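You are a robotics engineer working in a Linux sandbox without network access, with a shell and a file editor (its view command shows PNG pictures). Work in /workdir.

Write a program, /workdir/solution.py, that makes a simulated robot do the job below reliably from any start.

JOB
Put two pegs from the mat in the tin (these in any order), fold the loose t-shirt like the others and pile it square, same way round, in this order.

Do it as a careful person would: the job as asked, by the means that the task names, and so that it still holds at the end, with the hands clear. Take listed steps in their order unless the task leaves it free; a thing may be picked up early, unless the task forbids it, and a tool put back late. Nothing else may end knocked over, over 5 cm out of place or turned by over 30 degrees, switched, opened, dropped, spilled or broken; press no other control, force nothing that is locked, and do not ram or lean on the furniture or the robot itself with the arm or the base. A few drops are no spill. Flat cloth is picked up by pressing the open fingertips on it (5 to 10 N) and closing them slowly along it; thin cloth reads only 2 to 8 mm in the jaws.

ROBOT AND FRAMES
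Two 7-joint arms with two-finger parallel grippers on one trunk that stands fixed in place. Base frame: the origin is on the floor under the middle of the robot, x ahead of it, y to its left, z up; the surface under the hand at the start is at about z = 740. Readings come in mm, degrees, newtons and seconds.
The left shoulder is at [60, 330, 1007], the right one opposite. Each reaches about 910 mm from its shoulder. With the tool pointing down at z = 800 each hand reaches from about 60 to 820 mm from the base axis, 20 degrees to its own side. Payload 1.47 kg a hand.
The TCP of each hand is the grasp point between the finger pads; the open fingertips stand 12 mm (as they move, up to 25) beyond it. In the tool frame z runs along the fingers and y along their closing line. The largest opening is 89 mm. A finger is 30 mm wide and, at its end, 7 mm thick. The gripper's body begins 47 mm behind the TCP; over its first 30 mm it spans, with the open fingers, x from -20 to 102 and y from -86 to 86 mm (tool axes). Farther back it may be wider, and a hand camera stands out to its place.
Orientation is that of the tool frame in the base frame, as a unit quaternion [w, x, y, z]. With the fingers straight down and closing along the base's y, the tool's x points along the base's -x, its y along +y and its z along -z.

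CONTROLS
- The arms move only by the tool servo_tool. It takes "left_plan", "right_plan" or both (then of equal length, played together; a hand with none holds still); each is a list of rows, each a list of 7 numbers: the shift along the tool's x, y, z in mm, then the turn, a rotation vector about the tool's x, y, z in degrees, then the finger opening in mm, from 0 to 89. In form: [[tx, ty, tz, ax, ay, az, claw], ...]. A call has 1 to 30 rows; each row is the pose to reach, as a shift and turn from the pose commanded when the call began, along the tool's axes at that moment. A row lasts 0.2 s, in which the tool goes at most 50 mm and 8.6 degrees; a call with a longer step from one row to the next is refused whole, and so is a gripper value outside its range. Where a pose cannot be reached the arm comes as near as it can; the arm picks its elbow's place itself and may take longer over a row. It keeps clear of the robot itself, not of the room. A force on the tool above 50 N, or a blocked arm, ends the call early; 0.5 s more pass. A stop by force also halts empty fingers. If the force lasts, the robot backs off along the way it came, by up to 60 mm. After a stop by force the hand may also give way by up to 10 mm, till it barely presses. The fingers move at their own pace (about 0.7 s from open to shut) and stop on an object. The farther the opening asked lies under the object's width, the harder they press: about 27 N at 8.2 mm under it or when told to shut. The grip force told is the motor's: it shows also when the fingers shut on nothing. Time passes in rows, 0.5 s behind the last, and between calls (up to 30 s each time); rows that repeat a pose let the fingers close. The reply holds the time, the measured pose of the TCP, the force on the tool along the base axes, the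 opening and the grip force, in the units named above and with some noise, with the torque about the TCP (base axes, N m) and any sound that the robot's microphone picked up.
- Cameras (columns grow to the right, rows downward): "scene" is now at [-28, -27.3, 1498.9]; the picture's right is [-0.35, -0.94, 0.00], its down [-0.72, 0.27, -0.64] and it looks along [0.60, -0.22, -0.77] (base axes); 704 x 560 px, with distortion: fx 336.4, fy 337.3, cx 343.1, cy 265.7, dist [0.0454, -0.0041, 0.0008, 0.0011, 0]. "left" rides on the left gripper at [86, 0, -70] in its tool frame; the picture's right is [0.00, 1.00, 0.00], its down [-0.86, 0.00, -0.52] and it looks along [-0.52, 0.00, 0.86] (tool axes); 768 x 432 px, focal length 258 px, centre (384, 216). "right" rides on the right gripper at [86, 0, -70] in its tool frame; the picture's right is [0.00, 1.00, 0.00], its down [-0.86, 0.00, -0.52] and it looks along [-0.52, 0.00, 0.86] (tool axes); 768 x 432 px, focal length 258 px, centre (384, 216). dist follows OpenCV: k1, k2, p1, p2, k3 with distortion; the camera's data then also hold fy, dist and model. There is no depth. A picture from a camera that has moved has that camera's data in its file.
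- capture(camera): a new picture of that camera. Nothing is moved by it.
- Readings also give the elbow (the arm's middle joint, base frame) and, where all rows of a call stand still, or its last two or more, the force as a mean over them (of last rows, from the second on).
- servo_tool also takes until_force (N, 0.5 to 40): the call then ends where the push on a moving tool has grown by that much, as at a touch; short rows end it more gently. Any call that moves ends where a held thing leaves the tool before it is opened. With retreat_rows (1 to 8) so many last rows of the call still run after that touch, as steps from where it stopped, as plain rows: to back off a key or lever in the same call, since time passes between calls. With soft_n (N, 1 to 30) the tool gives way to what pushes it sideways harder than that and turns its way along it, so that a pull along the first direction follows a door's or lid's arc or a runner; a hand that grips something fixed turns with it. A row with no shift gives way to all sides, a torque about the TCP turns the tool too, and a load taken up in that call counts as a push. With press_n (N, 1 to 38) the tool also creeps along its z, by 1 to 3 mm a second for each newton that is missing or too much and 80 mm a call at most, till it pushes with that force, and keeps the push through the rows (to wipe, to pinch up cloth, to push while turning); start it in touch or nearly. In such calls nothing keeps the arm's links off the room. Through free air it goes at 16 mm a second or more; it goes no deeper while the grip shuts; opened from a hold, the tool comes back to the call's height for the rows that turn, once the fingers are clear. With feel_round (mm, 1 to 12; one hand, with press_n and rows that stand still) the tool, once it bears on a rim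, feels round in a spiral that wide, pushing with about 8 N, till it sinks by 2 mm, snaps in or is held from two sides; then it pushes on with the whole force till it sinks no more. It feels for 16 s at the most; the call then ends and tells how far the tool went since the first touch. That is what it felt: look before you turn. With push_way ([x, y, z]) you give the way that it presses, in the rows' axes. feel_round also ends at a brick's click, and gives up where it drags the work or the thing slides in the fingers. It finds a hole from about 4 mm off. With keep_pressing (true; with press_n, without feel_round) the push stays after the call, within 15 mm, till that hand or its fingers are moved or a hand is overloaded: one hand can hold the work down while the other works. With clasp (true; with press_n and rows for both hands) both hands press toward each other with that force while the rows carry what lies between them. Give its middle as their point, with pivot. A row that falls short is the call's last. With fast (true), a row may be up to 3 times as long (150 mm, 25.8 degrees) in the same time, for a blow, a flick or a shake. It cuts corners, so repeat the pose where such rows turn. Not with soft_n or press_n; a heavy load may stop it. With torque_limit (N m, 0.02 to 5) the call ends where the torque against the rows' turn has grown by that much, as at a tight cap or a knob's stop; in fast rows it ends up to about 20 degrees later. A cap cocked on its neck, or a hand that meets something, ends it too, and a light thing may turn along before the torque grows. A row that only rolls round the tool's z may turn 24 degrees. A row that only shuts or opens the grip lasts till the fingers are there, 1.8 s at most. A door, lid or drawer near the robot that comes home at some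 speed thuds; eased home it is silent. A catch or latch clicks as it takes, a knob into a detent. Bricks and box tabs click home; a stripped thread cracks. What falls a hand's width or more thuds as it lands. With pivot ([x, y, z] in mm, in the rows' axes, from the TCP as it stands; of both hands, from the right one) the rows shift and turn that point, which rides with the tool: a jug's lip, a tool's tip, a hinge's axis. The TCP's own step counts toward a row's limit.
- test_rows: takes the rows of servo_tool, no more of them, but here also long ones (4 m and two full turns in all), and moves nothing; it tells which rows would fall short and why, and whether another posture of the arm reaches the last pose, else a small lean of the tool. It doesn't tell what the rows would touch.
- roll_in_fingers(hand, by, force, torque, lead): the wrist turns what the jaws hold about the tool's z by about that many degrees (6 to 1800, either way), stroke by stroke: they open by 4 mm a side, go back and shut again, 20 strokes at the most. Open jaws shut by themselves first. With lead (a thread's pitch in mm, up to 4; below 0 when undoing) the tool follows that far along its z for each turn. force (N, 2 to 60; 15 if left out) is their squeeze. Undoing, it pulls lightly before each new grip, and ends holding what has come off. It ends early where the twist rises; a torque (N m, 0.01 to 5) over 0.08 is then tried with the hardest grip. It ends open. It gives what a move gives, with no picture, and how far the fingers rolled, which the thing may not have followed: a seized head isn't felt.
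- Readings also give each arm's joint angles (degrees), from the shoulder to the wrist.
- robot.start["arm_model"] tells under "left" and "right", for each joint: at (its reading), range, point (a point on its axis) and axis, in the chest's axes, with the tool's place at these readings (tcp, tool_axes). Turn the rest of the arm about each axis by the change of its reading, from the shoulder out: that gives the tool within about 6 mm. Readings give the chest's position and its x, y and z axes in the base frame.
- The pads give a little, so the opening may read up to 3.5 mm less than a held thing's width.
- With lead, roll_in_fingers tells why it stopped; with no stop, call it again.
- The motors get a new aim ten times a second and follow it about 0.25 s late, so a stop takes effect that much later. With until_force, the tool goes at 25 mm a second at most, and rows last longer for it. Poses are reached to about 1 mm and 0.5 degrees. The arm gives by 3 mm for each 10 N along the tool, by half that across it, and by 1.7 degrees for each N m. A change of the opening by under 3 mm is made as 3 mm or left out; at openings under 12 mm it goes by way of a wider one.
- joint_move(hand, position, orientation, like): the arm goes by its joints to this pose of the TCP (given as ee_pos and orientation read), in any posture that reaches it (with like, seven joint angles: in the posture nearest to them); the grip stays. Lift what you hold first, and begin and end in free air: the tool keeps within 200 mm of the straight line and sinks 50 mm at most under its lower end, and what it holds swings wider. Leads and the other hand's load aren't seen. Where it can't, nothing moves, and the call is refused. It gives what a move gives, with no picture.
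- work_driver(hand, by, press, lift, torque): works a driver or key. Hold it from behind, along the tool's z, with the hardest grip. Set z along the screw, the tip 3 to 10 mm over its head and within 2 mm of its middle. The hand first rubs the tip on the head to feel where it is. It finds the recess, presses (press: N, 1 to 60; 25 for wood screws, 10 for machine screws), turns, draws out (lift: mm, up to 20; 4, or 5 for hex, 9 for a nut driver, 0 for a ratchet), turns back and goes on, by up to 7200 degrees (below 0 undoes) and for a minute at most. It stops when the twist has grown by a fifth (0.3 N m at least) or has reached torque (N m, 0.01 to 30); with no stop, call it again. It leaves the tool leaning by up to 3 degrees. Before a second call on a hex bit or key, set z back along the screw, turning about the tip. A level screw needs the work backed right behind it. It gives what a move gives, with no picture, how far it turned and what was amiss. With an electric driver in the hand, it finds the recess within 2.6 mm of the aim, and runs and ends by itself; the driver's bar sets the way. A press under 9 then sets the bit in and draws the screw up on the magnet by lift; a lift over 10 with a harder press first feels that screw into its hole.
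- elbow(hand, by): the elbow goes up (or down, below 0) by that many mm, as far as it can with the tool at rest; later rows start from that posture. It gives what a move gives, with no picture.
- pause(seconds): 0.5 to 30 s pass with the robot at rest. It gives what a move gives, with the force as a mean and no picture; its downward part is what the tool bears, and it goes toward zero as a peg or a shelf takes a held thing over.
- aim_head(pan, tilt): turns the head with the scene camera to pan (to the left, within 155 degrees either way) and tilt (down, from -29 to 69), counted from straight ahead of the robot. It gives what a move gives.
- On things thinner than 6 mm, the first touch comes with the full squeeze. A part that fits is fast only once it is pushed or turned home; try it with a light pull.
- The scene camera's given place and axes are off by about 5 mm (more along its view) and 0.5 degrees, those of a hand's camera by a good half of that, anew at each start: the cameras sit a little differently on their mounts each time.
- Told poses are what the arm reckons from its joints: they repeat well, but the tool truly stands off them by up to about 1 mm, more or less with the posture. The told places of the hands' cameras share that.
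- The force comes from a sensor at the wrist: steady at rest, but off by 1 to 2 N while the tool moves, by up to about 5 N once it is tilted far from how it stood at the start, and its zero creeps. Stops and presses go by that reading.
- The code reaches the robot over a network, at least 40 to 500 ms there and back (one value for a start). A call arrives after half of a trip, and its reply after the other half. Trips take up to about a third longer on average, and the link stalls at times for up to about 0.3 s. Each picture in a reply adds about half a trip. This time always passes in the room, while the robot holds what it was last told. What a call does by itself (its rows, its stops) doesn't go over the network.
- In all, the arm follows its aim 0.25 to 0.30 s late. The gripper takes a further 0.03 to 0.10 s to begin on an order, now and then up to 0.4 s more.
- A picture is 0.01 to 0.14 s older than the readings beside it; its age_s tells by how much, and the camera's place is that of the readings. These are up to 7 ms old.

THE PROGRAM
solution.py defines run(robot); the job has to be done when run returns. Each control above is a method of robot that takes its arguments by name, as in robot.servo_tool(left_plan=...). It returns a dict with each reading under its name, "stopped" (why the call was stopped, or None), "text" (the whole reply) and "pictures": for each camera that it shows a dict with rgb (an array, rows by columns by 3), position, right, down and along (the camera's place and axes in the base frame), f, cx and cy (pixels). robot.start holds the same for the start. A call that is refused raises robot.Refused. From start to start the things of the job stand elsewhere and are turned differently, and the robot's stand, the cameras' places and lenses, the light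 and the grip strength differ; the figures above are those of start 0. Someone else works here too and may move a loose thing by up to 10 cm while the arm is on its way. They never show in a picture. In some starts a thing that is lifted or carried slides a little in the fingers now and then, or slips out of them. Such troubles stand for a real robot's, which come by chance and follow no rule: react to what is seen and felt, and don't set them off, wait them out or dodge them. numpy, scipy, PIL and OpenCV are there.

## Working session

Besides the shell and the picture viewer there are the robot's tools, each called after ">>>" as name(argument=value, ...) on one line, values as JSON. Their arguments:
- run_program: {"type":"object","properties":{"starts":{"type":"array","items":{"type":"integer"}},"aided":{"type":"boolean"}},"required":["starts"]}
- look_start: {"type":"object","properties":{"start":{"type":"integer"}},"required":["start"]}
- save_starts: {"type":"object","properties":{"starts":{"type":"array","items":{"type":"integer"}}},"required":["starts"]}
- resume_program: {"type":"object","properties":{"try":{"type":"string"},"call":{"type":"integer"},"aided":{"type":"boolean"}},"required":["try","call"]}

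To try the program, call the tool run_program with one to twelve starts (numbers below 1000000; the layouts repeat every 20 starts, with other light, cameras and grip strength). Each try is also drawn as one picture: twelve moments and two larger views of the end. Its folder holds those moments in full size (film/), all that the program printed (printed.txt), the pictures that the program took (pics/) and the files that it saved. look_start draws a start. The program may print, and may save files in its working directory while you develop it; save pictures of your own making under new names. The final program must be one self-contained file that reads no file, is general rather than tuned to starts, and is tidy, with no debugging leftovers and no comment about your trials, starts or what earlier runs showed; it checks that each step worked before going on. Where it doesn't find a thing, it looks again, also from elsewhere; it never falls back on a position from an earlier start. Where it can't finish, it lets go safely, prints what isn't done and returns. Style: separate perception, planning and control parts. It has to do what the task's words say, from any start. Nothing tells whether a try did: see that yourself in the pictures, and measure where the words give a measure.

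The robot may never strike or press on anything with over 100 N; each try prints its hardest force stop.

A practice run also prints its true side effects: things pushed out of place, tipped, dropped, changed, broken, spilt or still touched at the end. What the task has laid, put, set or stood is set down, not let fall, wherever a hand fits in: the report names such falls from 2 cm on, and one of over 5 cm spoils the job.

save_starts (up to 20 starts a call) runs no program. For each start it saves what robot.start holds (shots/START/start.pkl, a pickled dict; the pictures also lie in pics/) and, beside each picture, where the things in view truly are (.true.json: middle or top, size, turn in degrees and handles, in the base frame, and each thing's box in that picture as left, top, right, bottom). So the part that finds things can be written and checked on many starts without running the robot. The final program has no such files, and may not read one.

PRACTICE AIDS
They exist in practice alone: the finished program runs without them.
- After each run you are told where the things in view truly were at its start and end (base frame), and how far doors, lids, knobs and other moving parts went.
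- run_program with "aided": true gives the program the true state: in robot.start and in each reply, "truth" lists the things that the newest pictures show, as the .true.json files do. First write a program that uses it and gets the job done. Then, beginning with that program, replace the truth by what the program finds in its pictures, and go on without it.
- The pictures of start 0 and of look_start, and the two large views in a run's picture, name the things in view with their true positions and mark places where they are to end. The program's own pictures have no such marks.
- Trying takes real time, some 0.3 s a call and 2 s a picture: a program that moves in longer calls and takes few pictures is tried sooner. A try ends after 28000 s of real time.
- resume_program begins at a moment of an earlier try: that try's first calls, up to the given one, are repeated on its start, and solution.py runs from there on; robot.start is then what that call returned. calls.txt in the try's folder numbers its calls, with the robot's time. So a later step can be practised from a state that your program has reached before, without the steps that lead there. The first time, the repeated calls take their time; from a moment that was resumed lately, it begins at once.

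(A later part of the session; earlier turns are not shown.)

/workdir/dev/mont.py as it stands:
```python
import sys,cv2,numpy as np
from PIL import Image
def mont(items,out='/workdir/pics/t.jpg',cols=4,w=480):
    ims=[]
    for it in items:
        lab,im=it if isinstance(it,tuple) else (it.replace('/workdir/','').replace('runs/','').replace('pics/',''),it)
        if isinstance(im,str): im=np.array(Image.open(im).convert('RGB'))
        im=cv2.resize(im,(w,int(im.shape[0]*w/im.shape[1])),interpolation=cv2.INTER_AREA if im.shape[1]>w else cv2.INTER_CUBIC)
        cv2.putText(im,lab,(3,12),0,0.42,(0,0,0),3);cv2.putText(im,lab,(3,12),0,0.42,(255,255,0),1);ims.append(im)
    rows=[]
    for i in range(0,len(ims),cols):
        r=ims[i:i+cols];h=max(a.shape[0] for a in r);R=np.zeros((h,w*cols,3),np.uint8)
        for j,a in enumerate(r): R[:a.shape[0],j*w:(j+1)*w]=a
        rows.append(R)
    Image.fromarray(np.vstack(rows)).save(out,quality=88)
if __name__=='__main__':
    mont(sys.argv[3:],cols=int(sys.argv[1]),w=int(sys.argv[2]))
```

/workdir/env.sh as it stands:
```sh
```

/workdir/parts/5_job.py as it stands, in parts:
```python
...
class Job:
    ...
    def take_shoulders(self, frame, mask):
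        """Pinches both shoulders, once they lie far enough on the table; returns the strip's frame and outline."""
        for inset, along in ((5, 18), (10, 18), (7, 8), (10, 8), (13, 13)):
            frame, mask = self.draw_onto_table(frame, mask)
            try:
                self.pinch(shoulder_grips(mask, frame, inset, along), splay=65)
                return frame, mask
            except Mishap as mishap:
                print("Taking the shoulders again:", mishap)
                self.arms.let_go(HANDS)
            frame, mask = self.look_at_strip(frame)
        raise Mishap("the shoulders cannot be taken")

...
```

>>> run_program(starts=[403,406,408,411,412,414,415,417,418,419])

```text
start 403: the program crashed; ended at 661 s after 288 calls; force stops 0; side effects: te tee is still touched; picture: runs/034_start403/film.png
truly, at the start (base frame, mm): peg middle [483.0, 3.0, 756.0], turned -83.0 degrees; tin top [592.0, -11.0, 752.0], turned -97.0 degrees; peg middle [424.0, 11.0, 756.0], turned -108.0 degrees; green t-shirt middle [524.0, -365.0, 775.0], its own corners (two of the hem, then the upper outer ends) [[444.0, -360.0, 742.0], [519.0, -342.0, 741.0], [541.0, -463.0, 741.0], [463.0, -292.0, 743.0]], the middle of its top edge [615.0, -418.0, 741.0], 17% lying open; mat middle [523.0, -2.0, 744.0], turned -97.0 degrees; tin middle [592.0, -11.0, 768.0], turned -97.0 degrees
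truly, at the end (base frame, mm): peg middle [611.0, -12.0, 760.0], turned -97.0 degrees; tin top [592.0, -11.0, 752.0], turned -97.0 degrees; peg middle [572.0, -7.0, 760.0], turned -97.0 degrees; green t-shirt middle [500.0, -354.0, 744.0], its own corners (two of the hem, then the upper outer ends) [[745.0, -215.0, 743.0], [747.0, -491.0, 742.0], [363.0, -538.0, 761.0], [361.0, -148.0, 748.0]], the middle of its top edge [295.0, -370.0, 742.0], 87% lying open; mat middle [523.0, -2.0, 744.0], turned -97.0 degrees; tin middle [592.0, -11.0, 768.0], turned -97.0 degrees
The shirt has to be done again: the shirt lies badly on the pile: its collar is not in its place
Traceback (most recent call last):
  File "solution.py", line 1580, in run
    undone = job.run()
  File "solution.py", line 1568, in run
    fault = self.fold_and_pile() if self.find_pile() else "the pile was not found"
            ~~~~~~~~~~~~~~~~~~^^
  File "solution.py", line 1553, in fold_and_pile
    self.fold_in_half(*self.fold_sides(*self.spread()))
                                        ~~~~~~~~~~~^^
  File "solution.py", line 1204, in spread
    lowest = None if "left" in grips else self.take_lowest_corner()
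                                          ~~~~~~~~~~~~~~~~~~~~~~~^^
  File "solution.py", line 1219, in take_lowest_corner
    arms.move({"right": dict(tips=arms.fingertips("right") + (0, 0, 140))},
    ~~~~~~~~~^^^^^^^^^^^^^^^^^^^^^^^^^^^^^^^^^^^^^^^^^^^^^^^^^^^^^^^^^^^^^^
  File "solution.py", line 851, in move
    self.order(self.robot.servo_tool, **plans, **options)
    ~~~~~~~~~~^^^^^^^^^^^^^^^^^^^^^^^^^^^^^^^^^^^^^^^^^^^
  File "solution.py", line 1593, in _order_in_time
    raise TimeoutError("cut off by the practice deadline")
TimeoutError: cut off by the practice deadline

start 406: the program crashed; ended at 684 s after 268 calls; force stops 2, the hardest at 50 N; side effects: te tee is still touched; picture: runs/034_start406/film.png
truly, at the start (base frame, mm): peg middle [497.0, -64.0, 756.0], turned -69.0 degrees; tin top [606.0, -51.0, 752.0], turned -83.0 degrees; peg middle [437.0, -71.0, 756.0], turned -94.0 degrees; green t-shirt middle [506.0, -385.0, 775.0], its own corners (two of the hem, then the upper outer ends) [[587.0, -389.0, 742.0], [511.0, -408.0, 741.0], [490.0, -287.0, 741.0], [567.0, -458.0, 743.0]], the middle of its top edge [415.0, -332.0, 741.0], 17% lying open; mat middle [537.0, -59.0, 744.0], turned -83.0 degrees; tin middle [606.0, -51.0, 768.0], turned -83.0 degrees
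truly, at the end (base frame, mm): peg middle [626.0, -44.0, 760.0], turned -86.0 degrees; tin top [609.0, -47.0, 752.0], turned -87.0 degrees; peg middle [588.0, -46.0, 760.0], turned -86.0 degrees; green t-shirt middle [515.0, -344.0, 747.0], its own corners (two of the hem, then the upper outer ends) [[752.0, -294.0, 767.0], [750.0, -360.0, 763.0], [370.0, -362.0, 762.0], [372.0, -344.0, 750.0]], the middle of its top edge [299.0, -348.0, 742.0], 50% lying open; mat middle [539.0, -50.0, 744.0], turned -87.0 degrees; tin middle [609.0, -47.0, 768.0], turned -87.0 degrees
: the left hand caught no cloth
Taking the shoulders again: stopped in row 3 (right hand): the force on the tool passed its limit at 50 N (the readings are from after the stop) (hand on the other arm); the commanded pose is now the measured one
Taking the shoulders again: stopped in row 3 (right hand): the force on the tool passed its limit at 50 N (the readings are from after the stop) (hand on the other arm); the commanded pose is now the measured one
Taking the shoulders again: the right hand caught no cloth
The shirt has to be done again: the shoulders cannot be taken
Taking the shoulders again: the left hand caught no cloth
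Taking the shoulders again: the left hand caught no cloth
Traceback (most recent call last):
  File "solution.py", line 1580, in run
    undone = job.run()
  File "solution.py", line 1568, in run
    fault = self.fold_and_pile() if self.find_pile() else "the pile was not found"
            ~~~~~~~~~~~~~~~~~~^^
  File "solution.py", line 1553, in fold_and_pile
    self.fold_in_half(*self.fold_sides(*self.spread()))
    ~~~~~~~~~~~~~~~~~^^^^^^^^^^^^^^^^^^^^^^^^^^^^^^^^^^
  File "solution.py", line 1403, in fold_in_half
    frame, mask = self.take_shoulders(frame, mask)
                  ~~~~~~~~~~~~~~~~~~~^^^^^^^^^^^^^
  File "solution.py", line 1389, in take_shoulders
    self.pinch(shoulder_grips(mask, frame, inset, along), splay=65)
    ~~~~~~~~~~^^^^^^^^^^^^^^^^^^^^^^^^^^^^^^^^^^^^^^^^^^^^^^^^^^^^^
  File "solution.py", line 999, in pinch
    self.arms.pinch(grips, **options)
    ~~~~~~~~~~~~~~~^^^^^^^^^^^^^^^^^^
  File "solution.py", line 955, in pinch
    self.press(hand, 7, {"rows": 3}, *closing, {"rows": 1})
    ~~~~~~~~~~^^^^^^^^^^^^^^^^^^^^^^^^^^^^^^^^^^^^^^^^^^^^^
  File "solution.py", line 934, in press
    self.move(*legs, press_n=force, push_way=[float(v) for v in self.matrix(hand).T @ [0, 0, -1.0]])
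    ~~~~~~~~~^^^^^^^^^^^^^^^^^^^^^^^^^^^^^^^^^^^^^^^^^^^^^^^^^^^^^^^^^^^^^^^^^^^^^^^^^^^^^^^^^^^^^^^
  File "solution.py", line 851, in move
    self.order(self.robot.servo_tool, **plans, **options)
    ~~~~~~~~~~^^^^^^^^^^^^^^^^^^^^^^^^^^^^^^^^^^^^^^^^^^^
  File "solution.py", line 1593, in _order_in_time
    raise TimeoutError("cut off by the practice deadline")
TimeoutError: cut off by the practice deadline

start 408: the program ran to its end; ended at 366 s after 171 calls; force stops 0; side effects: none; picture: runs/034_start408/film.png
truly, at the start (base frame, mm): peg middle [490.0, 29.0, 756.0], turned -76.0 degrees; tin top [600.0, 28.0, 752.0], turned -90.0 degrees; peg middle [430.0, 29.0, 756.0], turned -101.0 degrees; green t-shirt middle [506.0, -385.0, 775.0], its own corners (two of the hem, then the upper outer ends) [[587.0, -389.0, 742.0], [511.0, -408.0, 741.0], [490.0, -287.0, 741.0], [567.0, -458.0, 743.0]], the middle of its top edge [415.0, -332.0, 741.0], 17% lying open; mat middle [530.0, 28.0, 744.0], turned -90.0 degrees; tin middle [600.0, 28.0, 768.0], turned -90.0 degrees
truly, at the end (base frame, mm): peg middle [621.0, 28.0, 760.0], turned -89.0 degrees; tin top [600.0, 28.0, 752.0], turned -90.0 degrees; peg middle [580.0, 27.0, 760.0], turned -90.0 degrees; green t-shirt middle [510.0, -801.0, 802.0], its own corners (two of the hem, then the upper outer ends) [[631.0, -793.0, 800.0], [611.0, -857.0, 803.0], [491.0, -851.0, 798.0], [496.0, -836.0, 816.0]], the middle of its top edge [616.0, -808.0, 803.0], 29% lying open; mat middle [530.0, 28.0, 744.0], turned -90.0 degrees; tin middle [600.0, 28.0, 768.0], turned -90.0 degrees; folded green t-shirt middle [515.0, -800.0, 779.0], turned -105.0 degrees; folded green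 t-shirt middle [525.0, -801.0, 758.0], turned -108.0 degrees; cream linen board middle [521.0, -798.0, 744.0], turned -107.0 degrees
Done.

start 411: the program ran to its end; ended at 440 s after 208 calls; force stops 0; side effects: none; picture: runs/034_start411/film.png
truly, at the start (base frame, mm): peg middle [384.0, -70.0, 756.0], turned -103.0 degrees; tin top [554.0, -77.0, 752.0], turned -92.0 degrees; peg middle [444.0, -72.0, 756.0], turned -78.0 degrees; green t-shirt middle [524.0, -365.0, 775.0], its own corners (two of the hem, then the upper outer ends) [[444.0, -360.0, 742.0], [519.0, -342.0, 741.0], [541.0, -463.0, 741.0], [463.0, -292.0, 743.0]], the middle of its top edge [615.0, -418.0, 741.0], 17% lying open; tin middle [554.0, -77.0, 768.0], turned -92.0 degrees; mat middle [484.0, -74.0, 744.0], turned -92.0 degrees
truly, at the end (base frame, mm): peg middle [572.0, -80.0, 760.0], turned -90.0 degrees; tin top [554.0, -79.0, 752.0], turned -91.0 degrees; peg middle [533.0, -80.0, 760.0], turned -90.0 degrees; green t-shirt middle [505.0, -807.0, 802.0], its own corners (two of the hem, then the upper outer ends) [[596.0, -733.0, 798.0], [598.0, -794.0, 799.0], [509.0, -857.0, 799.0], [535.0, -837.0, 821.0]], the middle of its top edge [615.0, -759.0, 795.0], 28% lying open; mat middle [484.0, -77.0, 744.0], turned -91.0 degrees; tin middle [554.0, -79.0, 768.0], turned -91.0 degrees; folded green t-shirt middle [510.0, -800.0, 779.0], turned -68.0 degrees; folded green t-shirt middle [518.0, -789.0, 758.0], turned -71.0 degrees; cream linen board middle [514.0, -795.0, 744.0], turned -70.0 degrees
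Done.

start 412: the program ran to its end; ended at 397 s after 175 calls; force stops 0; side effects: none; picture: runs/034_start412/film.png
truly, at the start (base frame, mm): peg middle [382.0, -42.0, 756.0], turned -91.0 degrees; tin top [549.0, -13.0, 752.0], turned -80.0 degrees; peg middle [441.0, -32.0, 756.0], turned -66.0 degrees; green t-shirt middle [524.0, -365.0, 775.0], its own corners (two of the hem, then the upper outer ends) [[444.0, -360.0, 742.0], [519.0, -342.0, 741.0], [541.0, -463.0, 741.0], [463.0, -292.0, 743.0]], the middle of its top edge [615.0, -418.0, 741.0], 17% lying open; tin middle [549.0, -13.0, 768.0], turned -80.0 degrees; mat middle [480.0, -25.0, 744.0], turned -80.0 degrees
truly, at the end (base frame, mm): peg middle [568.0, -9.0, 760.0], turned -78.0 degrees; tin top [548.0, -16.0, 752.0], turned -78.0 degrees; peg middle [530.0, -14.0, 760.0], turned -79.0 degrees; green t-shirt middle [513.0, -822.0, 801.0], its own corners (two of the hem, then the upper outer ends) [[609.0, -767.0, 799.0], [616.0, -820.0, 798.0], [535.0, -799.0, 800.0], [562.0, -812.0, 805.0]], the middle of its top edge [611.0, -780.0, 802.0], 29% lying open; mat middle [480.0, -30.0, 744.0], turned -78.0 degrees; tin middle [548.0, -16.0, 768.0], turned -78.0 degrees; folded green t-shirt middle [520.0, -829.0, 779.0], turned -73.0 degrees; folded green t-shirt middle [530.0, -815.0, 758.0], turned -75.0 degrees; cream linen board middle [526.0, -824.0, 744.0], turned -74.0 degrees
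Trying a peg again: something slipped out of the fingers
Done.

start 414: the program ran to its end; ended at 389 s after 164 calls; force stops 0; side effects: none; picture: runs/034_start414/film.png
truly, at the start (base frame, mm): peg middle [460.0, -24.0, 756.0], turned -88.0 degrees; tin top [626.0, 14.0, 752.0], turned -77.0 degrees; peg middle [518.0, -11.0, 756.0], turned -63.0 degrees; green t-shirt middle [506.0, -385.0, 775.0], its own corners (two of the hem, then the upper outer ends) [[587.0, -389.0, 742.0], [511.0, -408.0, 741.0], [490.0, -287.0, 741.0], [567.0, -458.0, 743.0]], the middle of its top edge [415.0, -332.0, 741.0], 17% lying open; tin middle [626.0, 14.0, 768.0], turned -77.0 degrees; mat middle [557.0, -2.0, 744.0], turned -77.0 degrees
truly, at the end (base frame, mm): peg middle [641.0, 20.0, 760.0], turned -76.0 degrees; tin top [626.0, 14.0, 752.0], turned -77.0 degrees; peg middle [604.0, 10.0, 760.0], turned -77.0 degrees; green t-shirt middle [490.0, -782.0, 802.0], its own corners (two of the hem, then the upper outer ends) [[618.0, -776.0, 799.0], [596.0, -842.0, 801.0], [464.0, -794.0, 800.0], [520.0, -775.0, 800.0]], the middle of its top edge [587.0, -804.0, 797.0], 30% lying open; mat middle [558.0, -2.0, 744.0], turned -77.0 degrees; tin middle [626.0, 14.0, 768.0], turned -77.0 degrees; folded green t-shirt middle [493.0, -785.0, 779.0], turned -104.0 degrees; folded green t-shirt middle [503.0, -787.0, 758.0], turned -106.0 degrees; cream linen board middle [499.0, -783.0, 744.0], turned -105.0 degrees
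Done.

start 415: the program ran to its end; ended at 367 s after 154 calls; force stops 0; side effects: none; picture: runs/034_start415/film.png
truly, at the start (base frame, mm): peg middle [453.0, 11.0, 756.0], turned -92.0 degrees; tin top [559.0, -20.0, 752.0], turned -106.0 degrees; peg middle [396.0, 27.0, 756.0], turned -117.0 degrees; green t-shirt middle [506.0, -385.0, 775.0], its own corners (two of the hem, then the upper outer ends) [[587.0, -390.0, 742.0], [511.0, -408.0, 741.0], [489.0, -287.0, 741.0], [567.0, -458.0, 743.0]], the middle of its top edge [415.0, -332.0, 741.0], 17% lying open; tin middle [559.0, -20.0, 768.0], turned -106.0 degrees; mat middle [492.0, -1.0, 744.0], turned -106.0 degrees
truly, at the end (base frame, mm): peg middle [572.0, -27.0, 760.0], turned -108.0 degrees; tin top [559.0, -21.0, 752.0], turned -106.0 degrees; peg middle [535.0, -18.0, 760.0], turned -107.0 degrees; green t-shirt middle [549.0, -790.0, 803.0], its own corners (two of the hem, then the upper outer ends) [[646.0, -708.0, 799.0], [664.0, -780.0, 799.0], [522.0, -774.0, 801.0], [608.0, -789.0, 797.0]], the middle of its top edge [669.0, -800.0, 803.0], 28% lying open; mat middle [492.0, -1.0, 744.0], turned -106.0 degrees; tin middle [559.0, -21.0, 768.0], turned -106.0 degrees; folded green t-shirt middle [550.0, -789.0, 779.0], turned -81.0 degrees; folded green t-shirt middle [562.0, -778.0, 758.0], turned -84.0 degrees; cream linen board middle [555.0, -786.0, 744.0], turned -82.0 degrees
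Done.

start 417: the program ran to its end; ended at 360 s after 170 calls; force stops 0; side effects: none; picture: runs/034_start417/film.png
truly, at the start (base frame, mm): peg middle [516.0, -81.0, 756.0], turned -61.0 degrees; tin top [623.0, -52.0, 752.0], turned -75.0 degrees; peg middle [459.0, -97.0, 756.0], turned -86.0 degrees; green t-shirt middle [524.0, -365.0, 775.0], its own corners (two of the hem, then the upper outer ends) [[444.0, -360.0, 742.0], [519.0, -342.0, 741.0], [541.0, -463.0, 741.0], [463.0, -292.0, 743.0]], the middle of its top edge [615.0, -418.0, 741.0], 17% lying open; mat middle [555.0, -70.0, 744.0], turned -75.0 degrees; tin middle [623.0, -52.0, 768.0], turned -75.0 degrees
truly, at the end (base frame, mm): peg middle [640.0, -50.0, 760.0], turned -74.0 degrees; tin top [623.0, -53.0, 752.0], turned -75.0 degrees; peg middle [602.0, -58.0, 760.0], turned -74.0 degrees; green t-shirt middle [506.0, -784.0, 800.0], its own corners (two of the hem, then the upper outer ends) [[625.0, -723.0, 798.0], [630.0, -792.0, 805.0], [487.0, -762.0, 794.0], [543.0, -816.0, 804.0]], the middle of its top edge [607.0, -751.0, 801.0], 30% lying open; mat middle [556.0, -71.0, 744.0], turned -75.0 degrees; tin middle [623.0, -53.0, 768.0], turned -75.0 degrees; folded green t-shirt middle [512.0, -776.0, 779.0], turned -75.0 degrees; folded green t-shirt middle [522.0, -763.0, 758.0], turned -78.0 degrees; cream linen board middle [516.0, -772.0, 744.0], turned -76.0 degrees
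Done.

start 418: the program ran to its end; ended at 290 s after 163 calls; force stops 0; side effects: none; picture: runs/034_start418/film.png
truly, at the start (base frame, mm): peg middle [450.0, -55.0, 756.0], turned -80.0 degrees; tin top [560.0, -63.0, 752.0], turned -94.0 degrees; peg middle [390.0, -51.0, 756.0], turned -105.0 degrees; green t-shirt middle [506.0, -385.0, 775.0], its own corners (two of the hem, then the upper outer ends) [[587.0, -389.0, 742.0], [511.0, -408.0, 741.0], [490.0, -287.0, 741.0], [567.0, -458.0, 743.0]], the middle of its top edge [415.0, -332.0, 741.0], 17% lying open; tin middle [560.0, -63.0, 768.0], turned -94.0 degrees; mat middle [490.0, -58.0, 744.0], turned -94.0 degrees; folded green t-shirt middle [463.0, -753.0, 779.0], turned -91.0 degrees; folded green t-shirt middle [472.0, -751.0, 758.0], turned -94.0 degrees; cream linen board middle [469.0, -751.0, 744.0], turned -92.0 degrees
truly, at the end (base frame, mm): peg middle [576.0, -69.0, 760.0], turned -91.0 degrees; tin top [557.0, -67.0, 752.0], turned -91.0 degrees; peg middle [538.0, -68.0, 760.0], turned -91.0 degrees; green t-shirt middle [459.0, -756.0, 802.0], its own corners (two of the hem, then the upper outer ends) [[573.0, -729.0, 798.0], [585.0, -776.0, 800.0], [435.0, -732.0, 801.0], [484.0, -737.0, 796.0]], the middle of its top edge [567.0, -771.0, 802.0], 28% lying open; mat middle [487.0, -65.0, 744.0], turned -91.0 degrees; tin middle [557.0, -67.0, 768.0], turned -91.0 degrees; folded green t-shirt middle [468.0, -758.0, 779.0], turned -89.0 degrees; folded green t-shirt middle [476.0, -754.0, 758.0], turned -92.0 degrees; cream linen board middle [473.0, -755.0, 744.0], turned -90.0 degrees
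Trying a peg again: the peg is not in the fingers
Done.

start 419: the program ran to its end; ended at 313 s after 154 calls; force stops 0; side effects: none; picture: runs/034_start419/film.png
truly, at the start (base frame, mm): peg middle [409.0, -8.0, 756.0], turned -107.0 degrees; tin top [578.0, -26.0, 752.0], turned -96.0 degrees; peg middle [469.0, -14.0, 756.0], turned -82.0 degrees; green t-shirt middle [524.0, -365.0, 775.0], its own corners (two of the hem, then the upper outer ends) [[444.0, -360.0, 742.0], [519.0, -342.0, 741.0], [541.0, -463.0, 741.0], [463.0, -292.0, 743.0]], the middle of its top edge [615.0, -418.0, 741.0], 17% lying open; mat middle [509.0, -19.0, 744.0], turned -96.0 degrees; tin middle [578.0, -26.0, 768.0], turned -96.0 degrees
truly, at the end (base frame, mm): peg middle [597.0, -28.0, 760.0], turned -94.0 degrees; tin top [578.0, -26.0, 752.0], turned -96.0 degrees; peg middle [559.0, -24.0, 760.0], turned -94.0 degrees; green t-shirt middle [511.0, -840.0, 802.0], its own corners (two of the hem, then the upper outer ends) [[609.0, -786.0, 798.0], [645.0, -868.0, 805.0], [468.0, -813.0, 794.0], [500.0, -838.0, 796.0]], the middle of its top edge [618.0, -832.0, 795.0], 29% lying open; mat middle [509.0, -19.0, 744.0], turned -96.0 degrees; tin middle [578.0, -26.0, 768.0], turned -96.0 degrees; folded green t-shirt middle [530.0, -836.0, 779.0], turned -75.0 degrees; folded green t-shirt middle [540.0, -823.0, 758.0], turned -78.0 degrees; cream linen board middle [535.0, -833.0, 744.0], turned -76.0 degrees
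Done.
```

```bash
cd /workdir; cp tmp/core_034.py solution.py; tail -5 solution.py
```

```text
        undone = job.run()
    except Mishap as mishap:
        undone = ["the job was broken off, since %s" % mishap]
        job.put_cloth_down()
    print("Not done: %s." % "; ".join(undone) if undone else "Done.")
```

```bash
cd /workdir; . ./env.sh; head -12 runs/034_start406/printed.txt | cut -c1-130; timeout 100 python3 tmp/evu.py 034 408:515,-800,-105 411:510,-800,-68 412:520,-829,-73 414:493,-785,-104 415:550,-789,-81 417:512,-776,-75 418:468,-758,-89 419:530,-836,-75
```

```text
Taking the shoulders again: the left hand caught no cloth
Taking the shoulders again: the left hand caught no cloth
Taking the shoulders again: stopped in row 3 (right hand): the force on the tool passed its limit at 50 N (the readings are from a
Taking the shoulders again: stopped in row 3 (right hand): the force on the tool passed its limit at 50 N (the readings are from a
Taking the shoulders again: the right hand caught no cloth
The shirt has to be done again: the shoulders cannot be taken
Taking the shoulders again: the left hand caught no cloth
Taking the shoulders again: the left hand caught no cloth
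Traceback (most recent call last):
408 bulk 213x240 off u,v [7. 9.] turn 2 minrect 218x248 over L,far,R,near [ 8. 10. -2. -5.] stick [3. 5. 3. 3.] leaves [16. 20.] 9
411 bulk 220x237 off u,v [-4.  1.] turn -4 minrect 224x248 over L,far,R,near [ 3.  7. 12.  1.] stick [ 2. 10.  3.  1.] leaves [ 1. 25.] -1
412 bulk 230x234 off u,v [ 7. -1.] turn -2 minrect 237x243 over L,far,R,near [19.  1.  3. -1.] stick [5. 8. 2. 2.] leaves [10. 18.] 5
414 bulk 221x252 off u,v [2. 1.] turn -1 minrect 230x257 over L,far,R,near [10. 10.  5.  6.] stick [5. 4. 4. 3.] leaves [-2.  6.] -3
415 bulk 218x236 off u,v [5. 8.] turn -1 minrect 227x245 over L,far,R,near [10. 11.  1. -8.] stick [5. 7. 3. 3.] leaves [-22.  31.] 1
417 bulk 218x253 off u,v [-2.  0.] turn -1 minrect 223x267 over L,far,R,near [ 4. 14.  5.  8.] stick [4. 9. 3. 3.] leaves [-1. -2.] 2
418 bulk 212x248 off u,v [ 1. -2.] turn -2 minrect 216x252 over L,far,R,near [ 4.  1. -1.  8.] stick [3. 3. 1. 1.] leaves [-12.   6.] -1
419 bulk 214x245 off u,v [ -2. -11.] turn -3 minrect 219x250 over L,far,R,near [ 3. -7.  4. 19.] stick [3. 2. 3. 3.] leaves [-8. -2.] 0
```

View /workdir/pics/t.jpg

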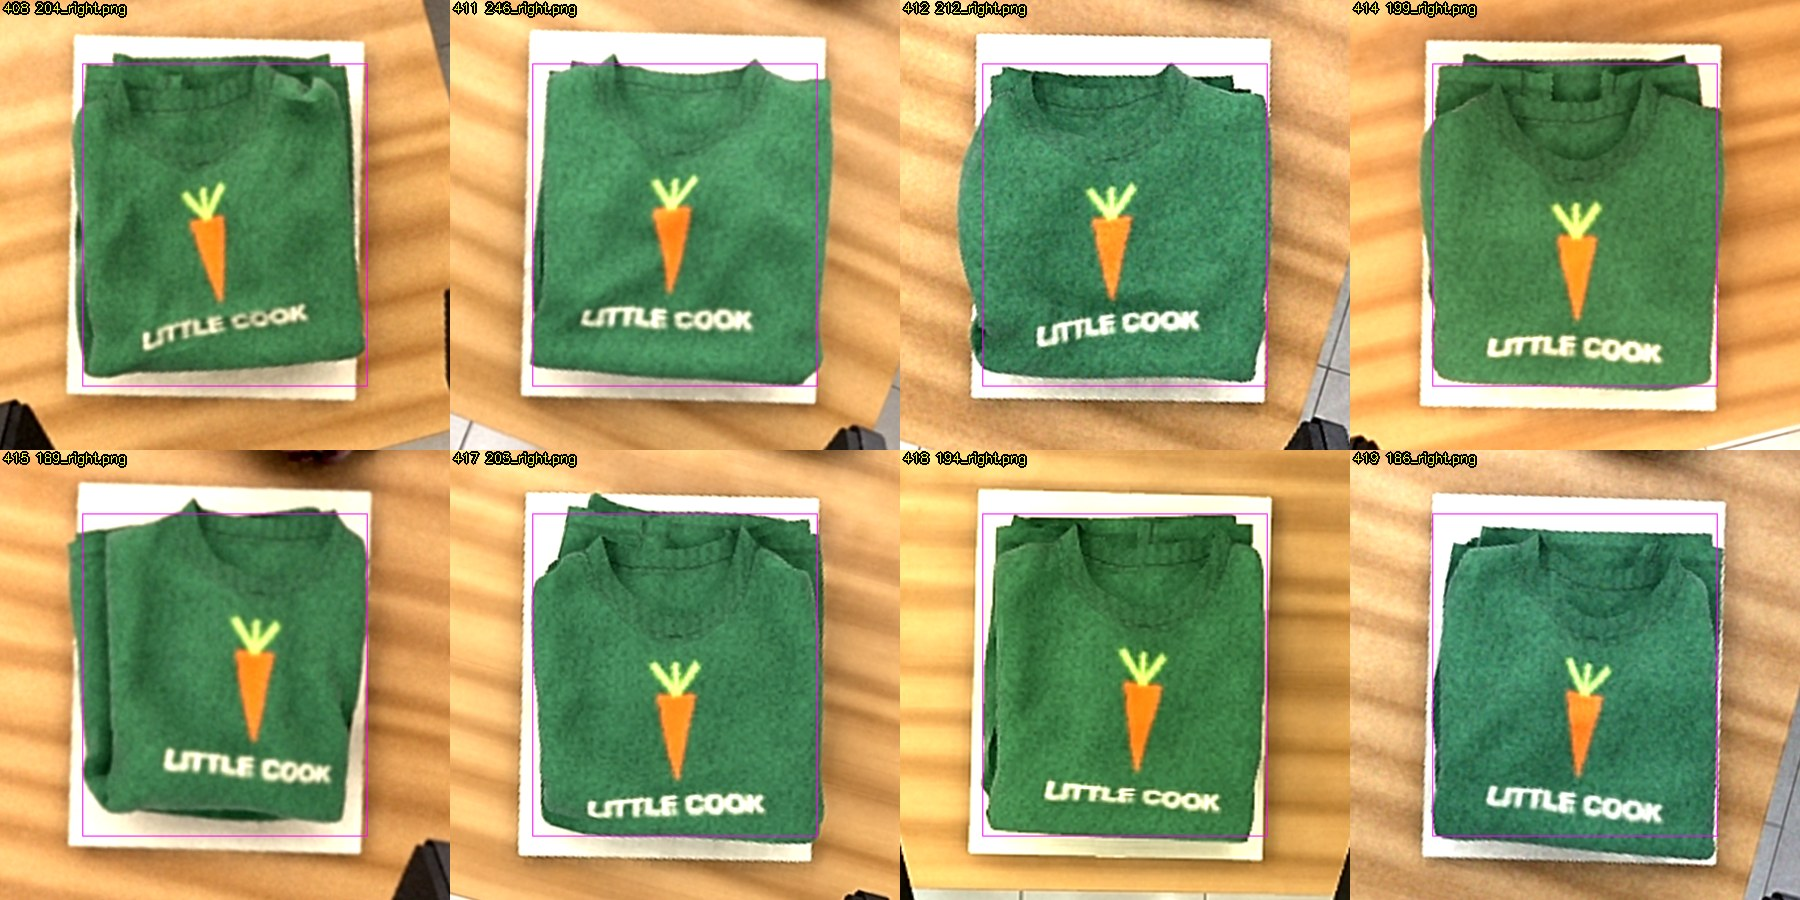

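```bash
cd /workdir; sed -i 's/((5, 18), (10, 18), (7, 8), (10, 8), (13, 13))/((5, 18), (10, 18), (15, 18), (20, 18))/' solution.py parts/5_job.py; python3 -c "import solution; print('import ok', callable(solution.run))"; grep -n -B6 -A14 "(15, 18)" solution.py; echo ---; diff tmp/core_034.py solution.py; echo ---; grep -n -i -E "open\(|truth|pickle|imwrite|np\.save|np\.load|time\.time|monotonic" solution.py | head; wc -l solution.py
```

```text
import ok True
1380-            self.slide_cloth(frame.world((0, HEM_END[1] - 50)), (short + 20) * frame.v)
1381-            frame, mask = self.look_at_strip(Frame(frame.world((0, short + 15)), frame.angle))
1382-        return frame, mask
1383-
1384-    def take_shoulders(self, frame, mask):
1385-        """Pinches both shoulders, once they lie far enough on the table; returns the strip's frame and outline."""
1386:        for inset, along in ((5, 18), (10, 18), (15, 18), (20, 18)):
1387-            frame, mask = self.draw_onto_table(frame, mask)
1388-            try:
1389-                self.pinch(shoulder_grips(mask, frame, inset, along), splay=65)
1390-                return frame, mask
1391-            except Mishap as mishap:
1392-                print("Taking the shoulders again:", mishap)
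1393-                self.arms.let_go(HANDS)
1394-            frame, mask = self.look_at_strip(frame)
1395-        raise Mishap("the shoulders cannot be taken")
1396-
1397-    def fold_in_half(self, frame, mask):
1398-        """Takes both shoulders, tows the hem into the left hand's reach and lays the collar over onto it.
1399-
1400-        Close to the trunk the left hand points back and inward, which keeps the two arms apart.
---
1386c1386
<         for inset, along in ((5, 18), (10, 18), (7, 8), (10, 8), (13, 13)):
---
>         for inset, along in ((5, 18), (10, 18), (15, 18), (20, 18)):
---
1584 solution.py
```

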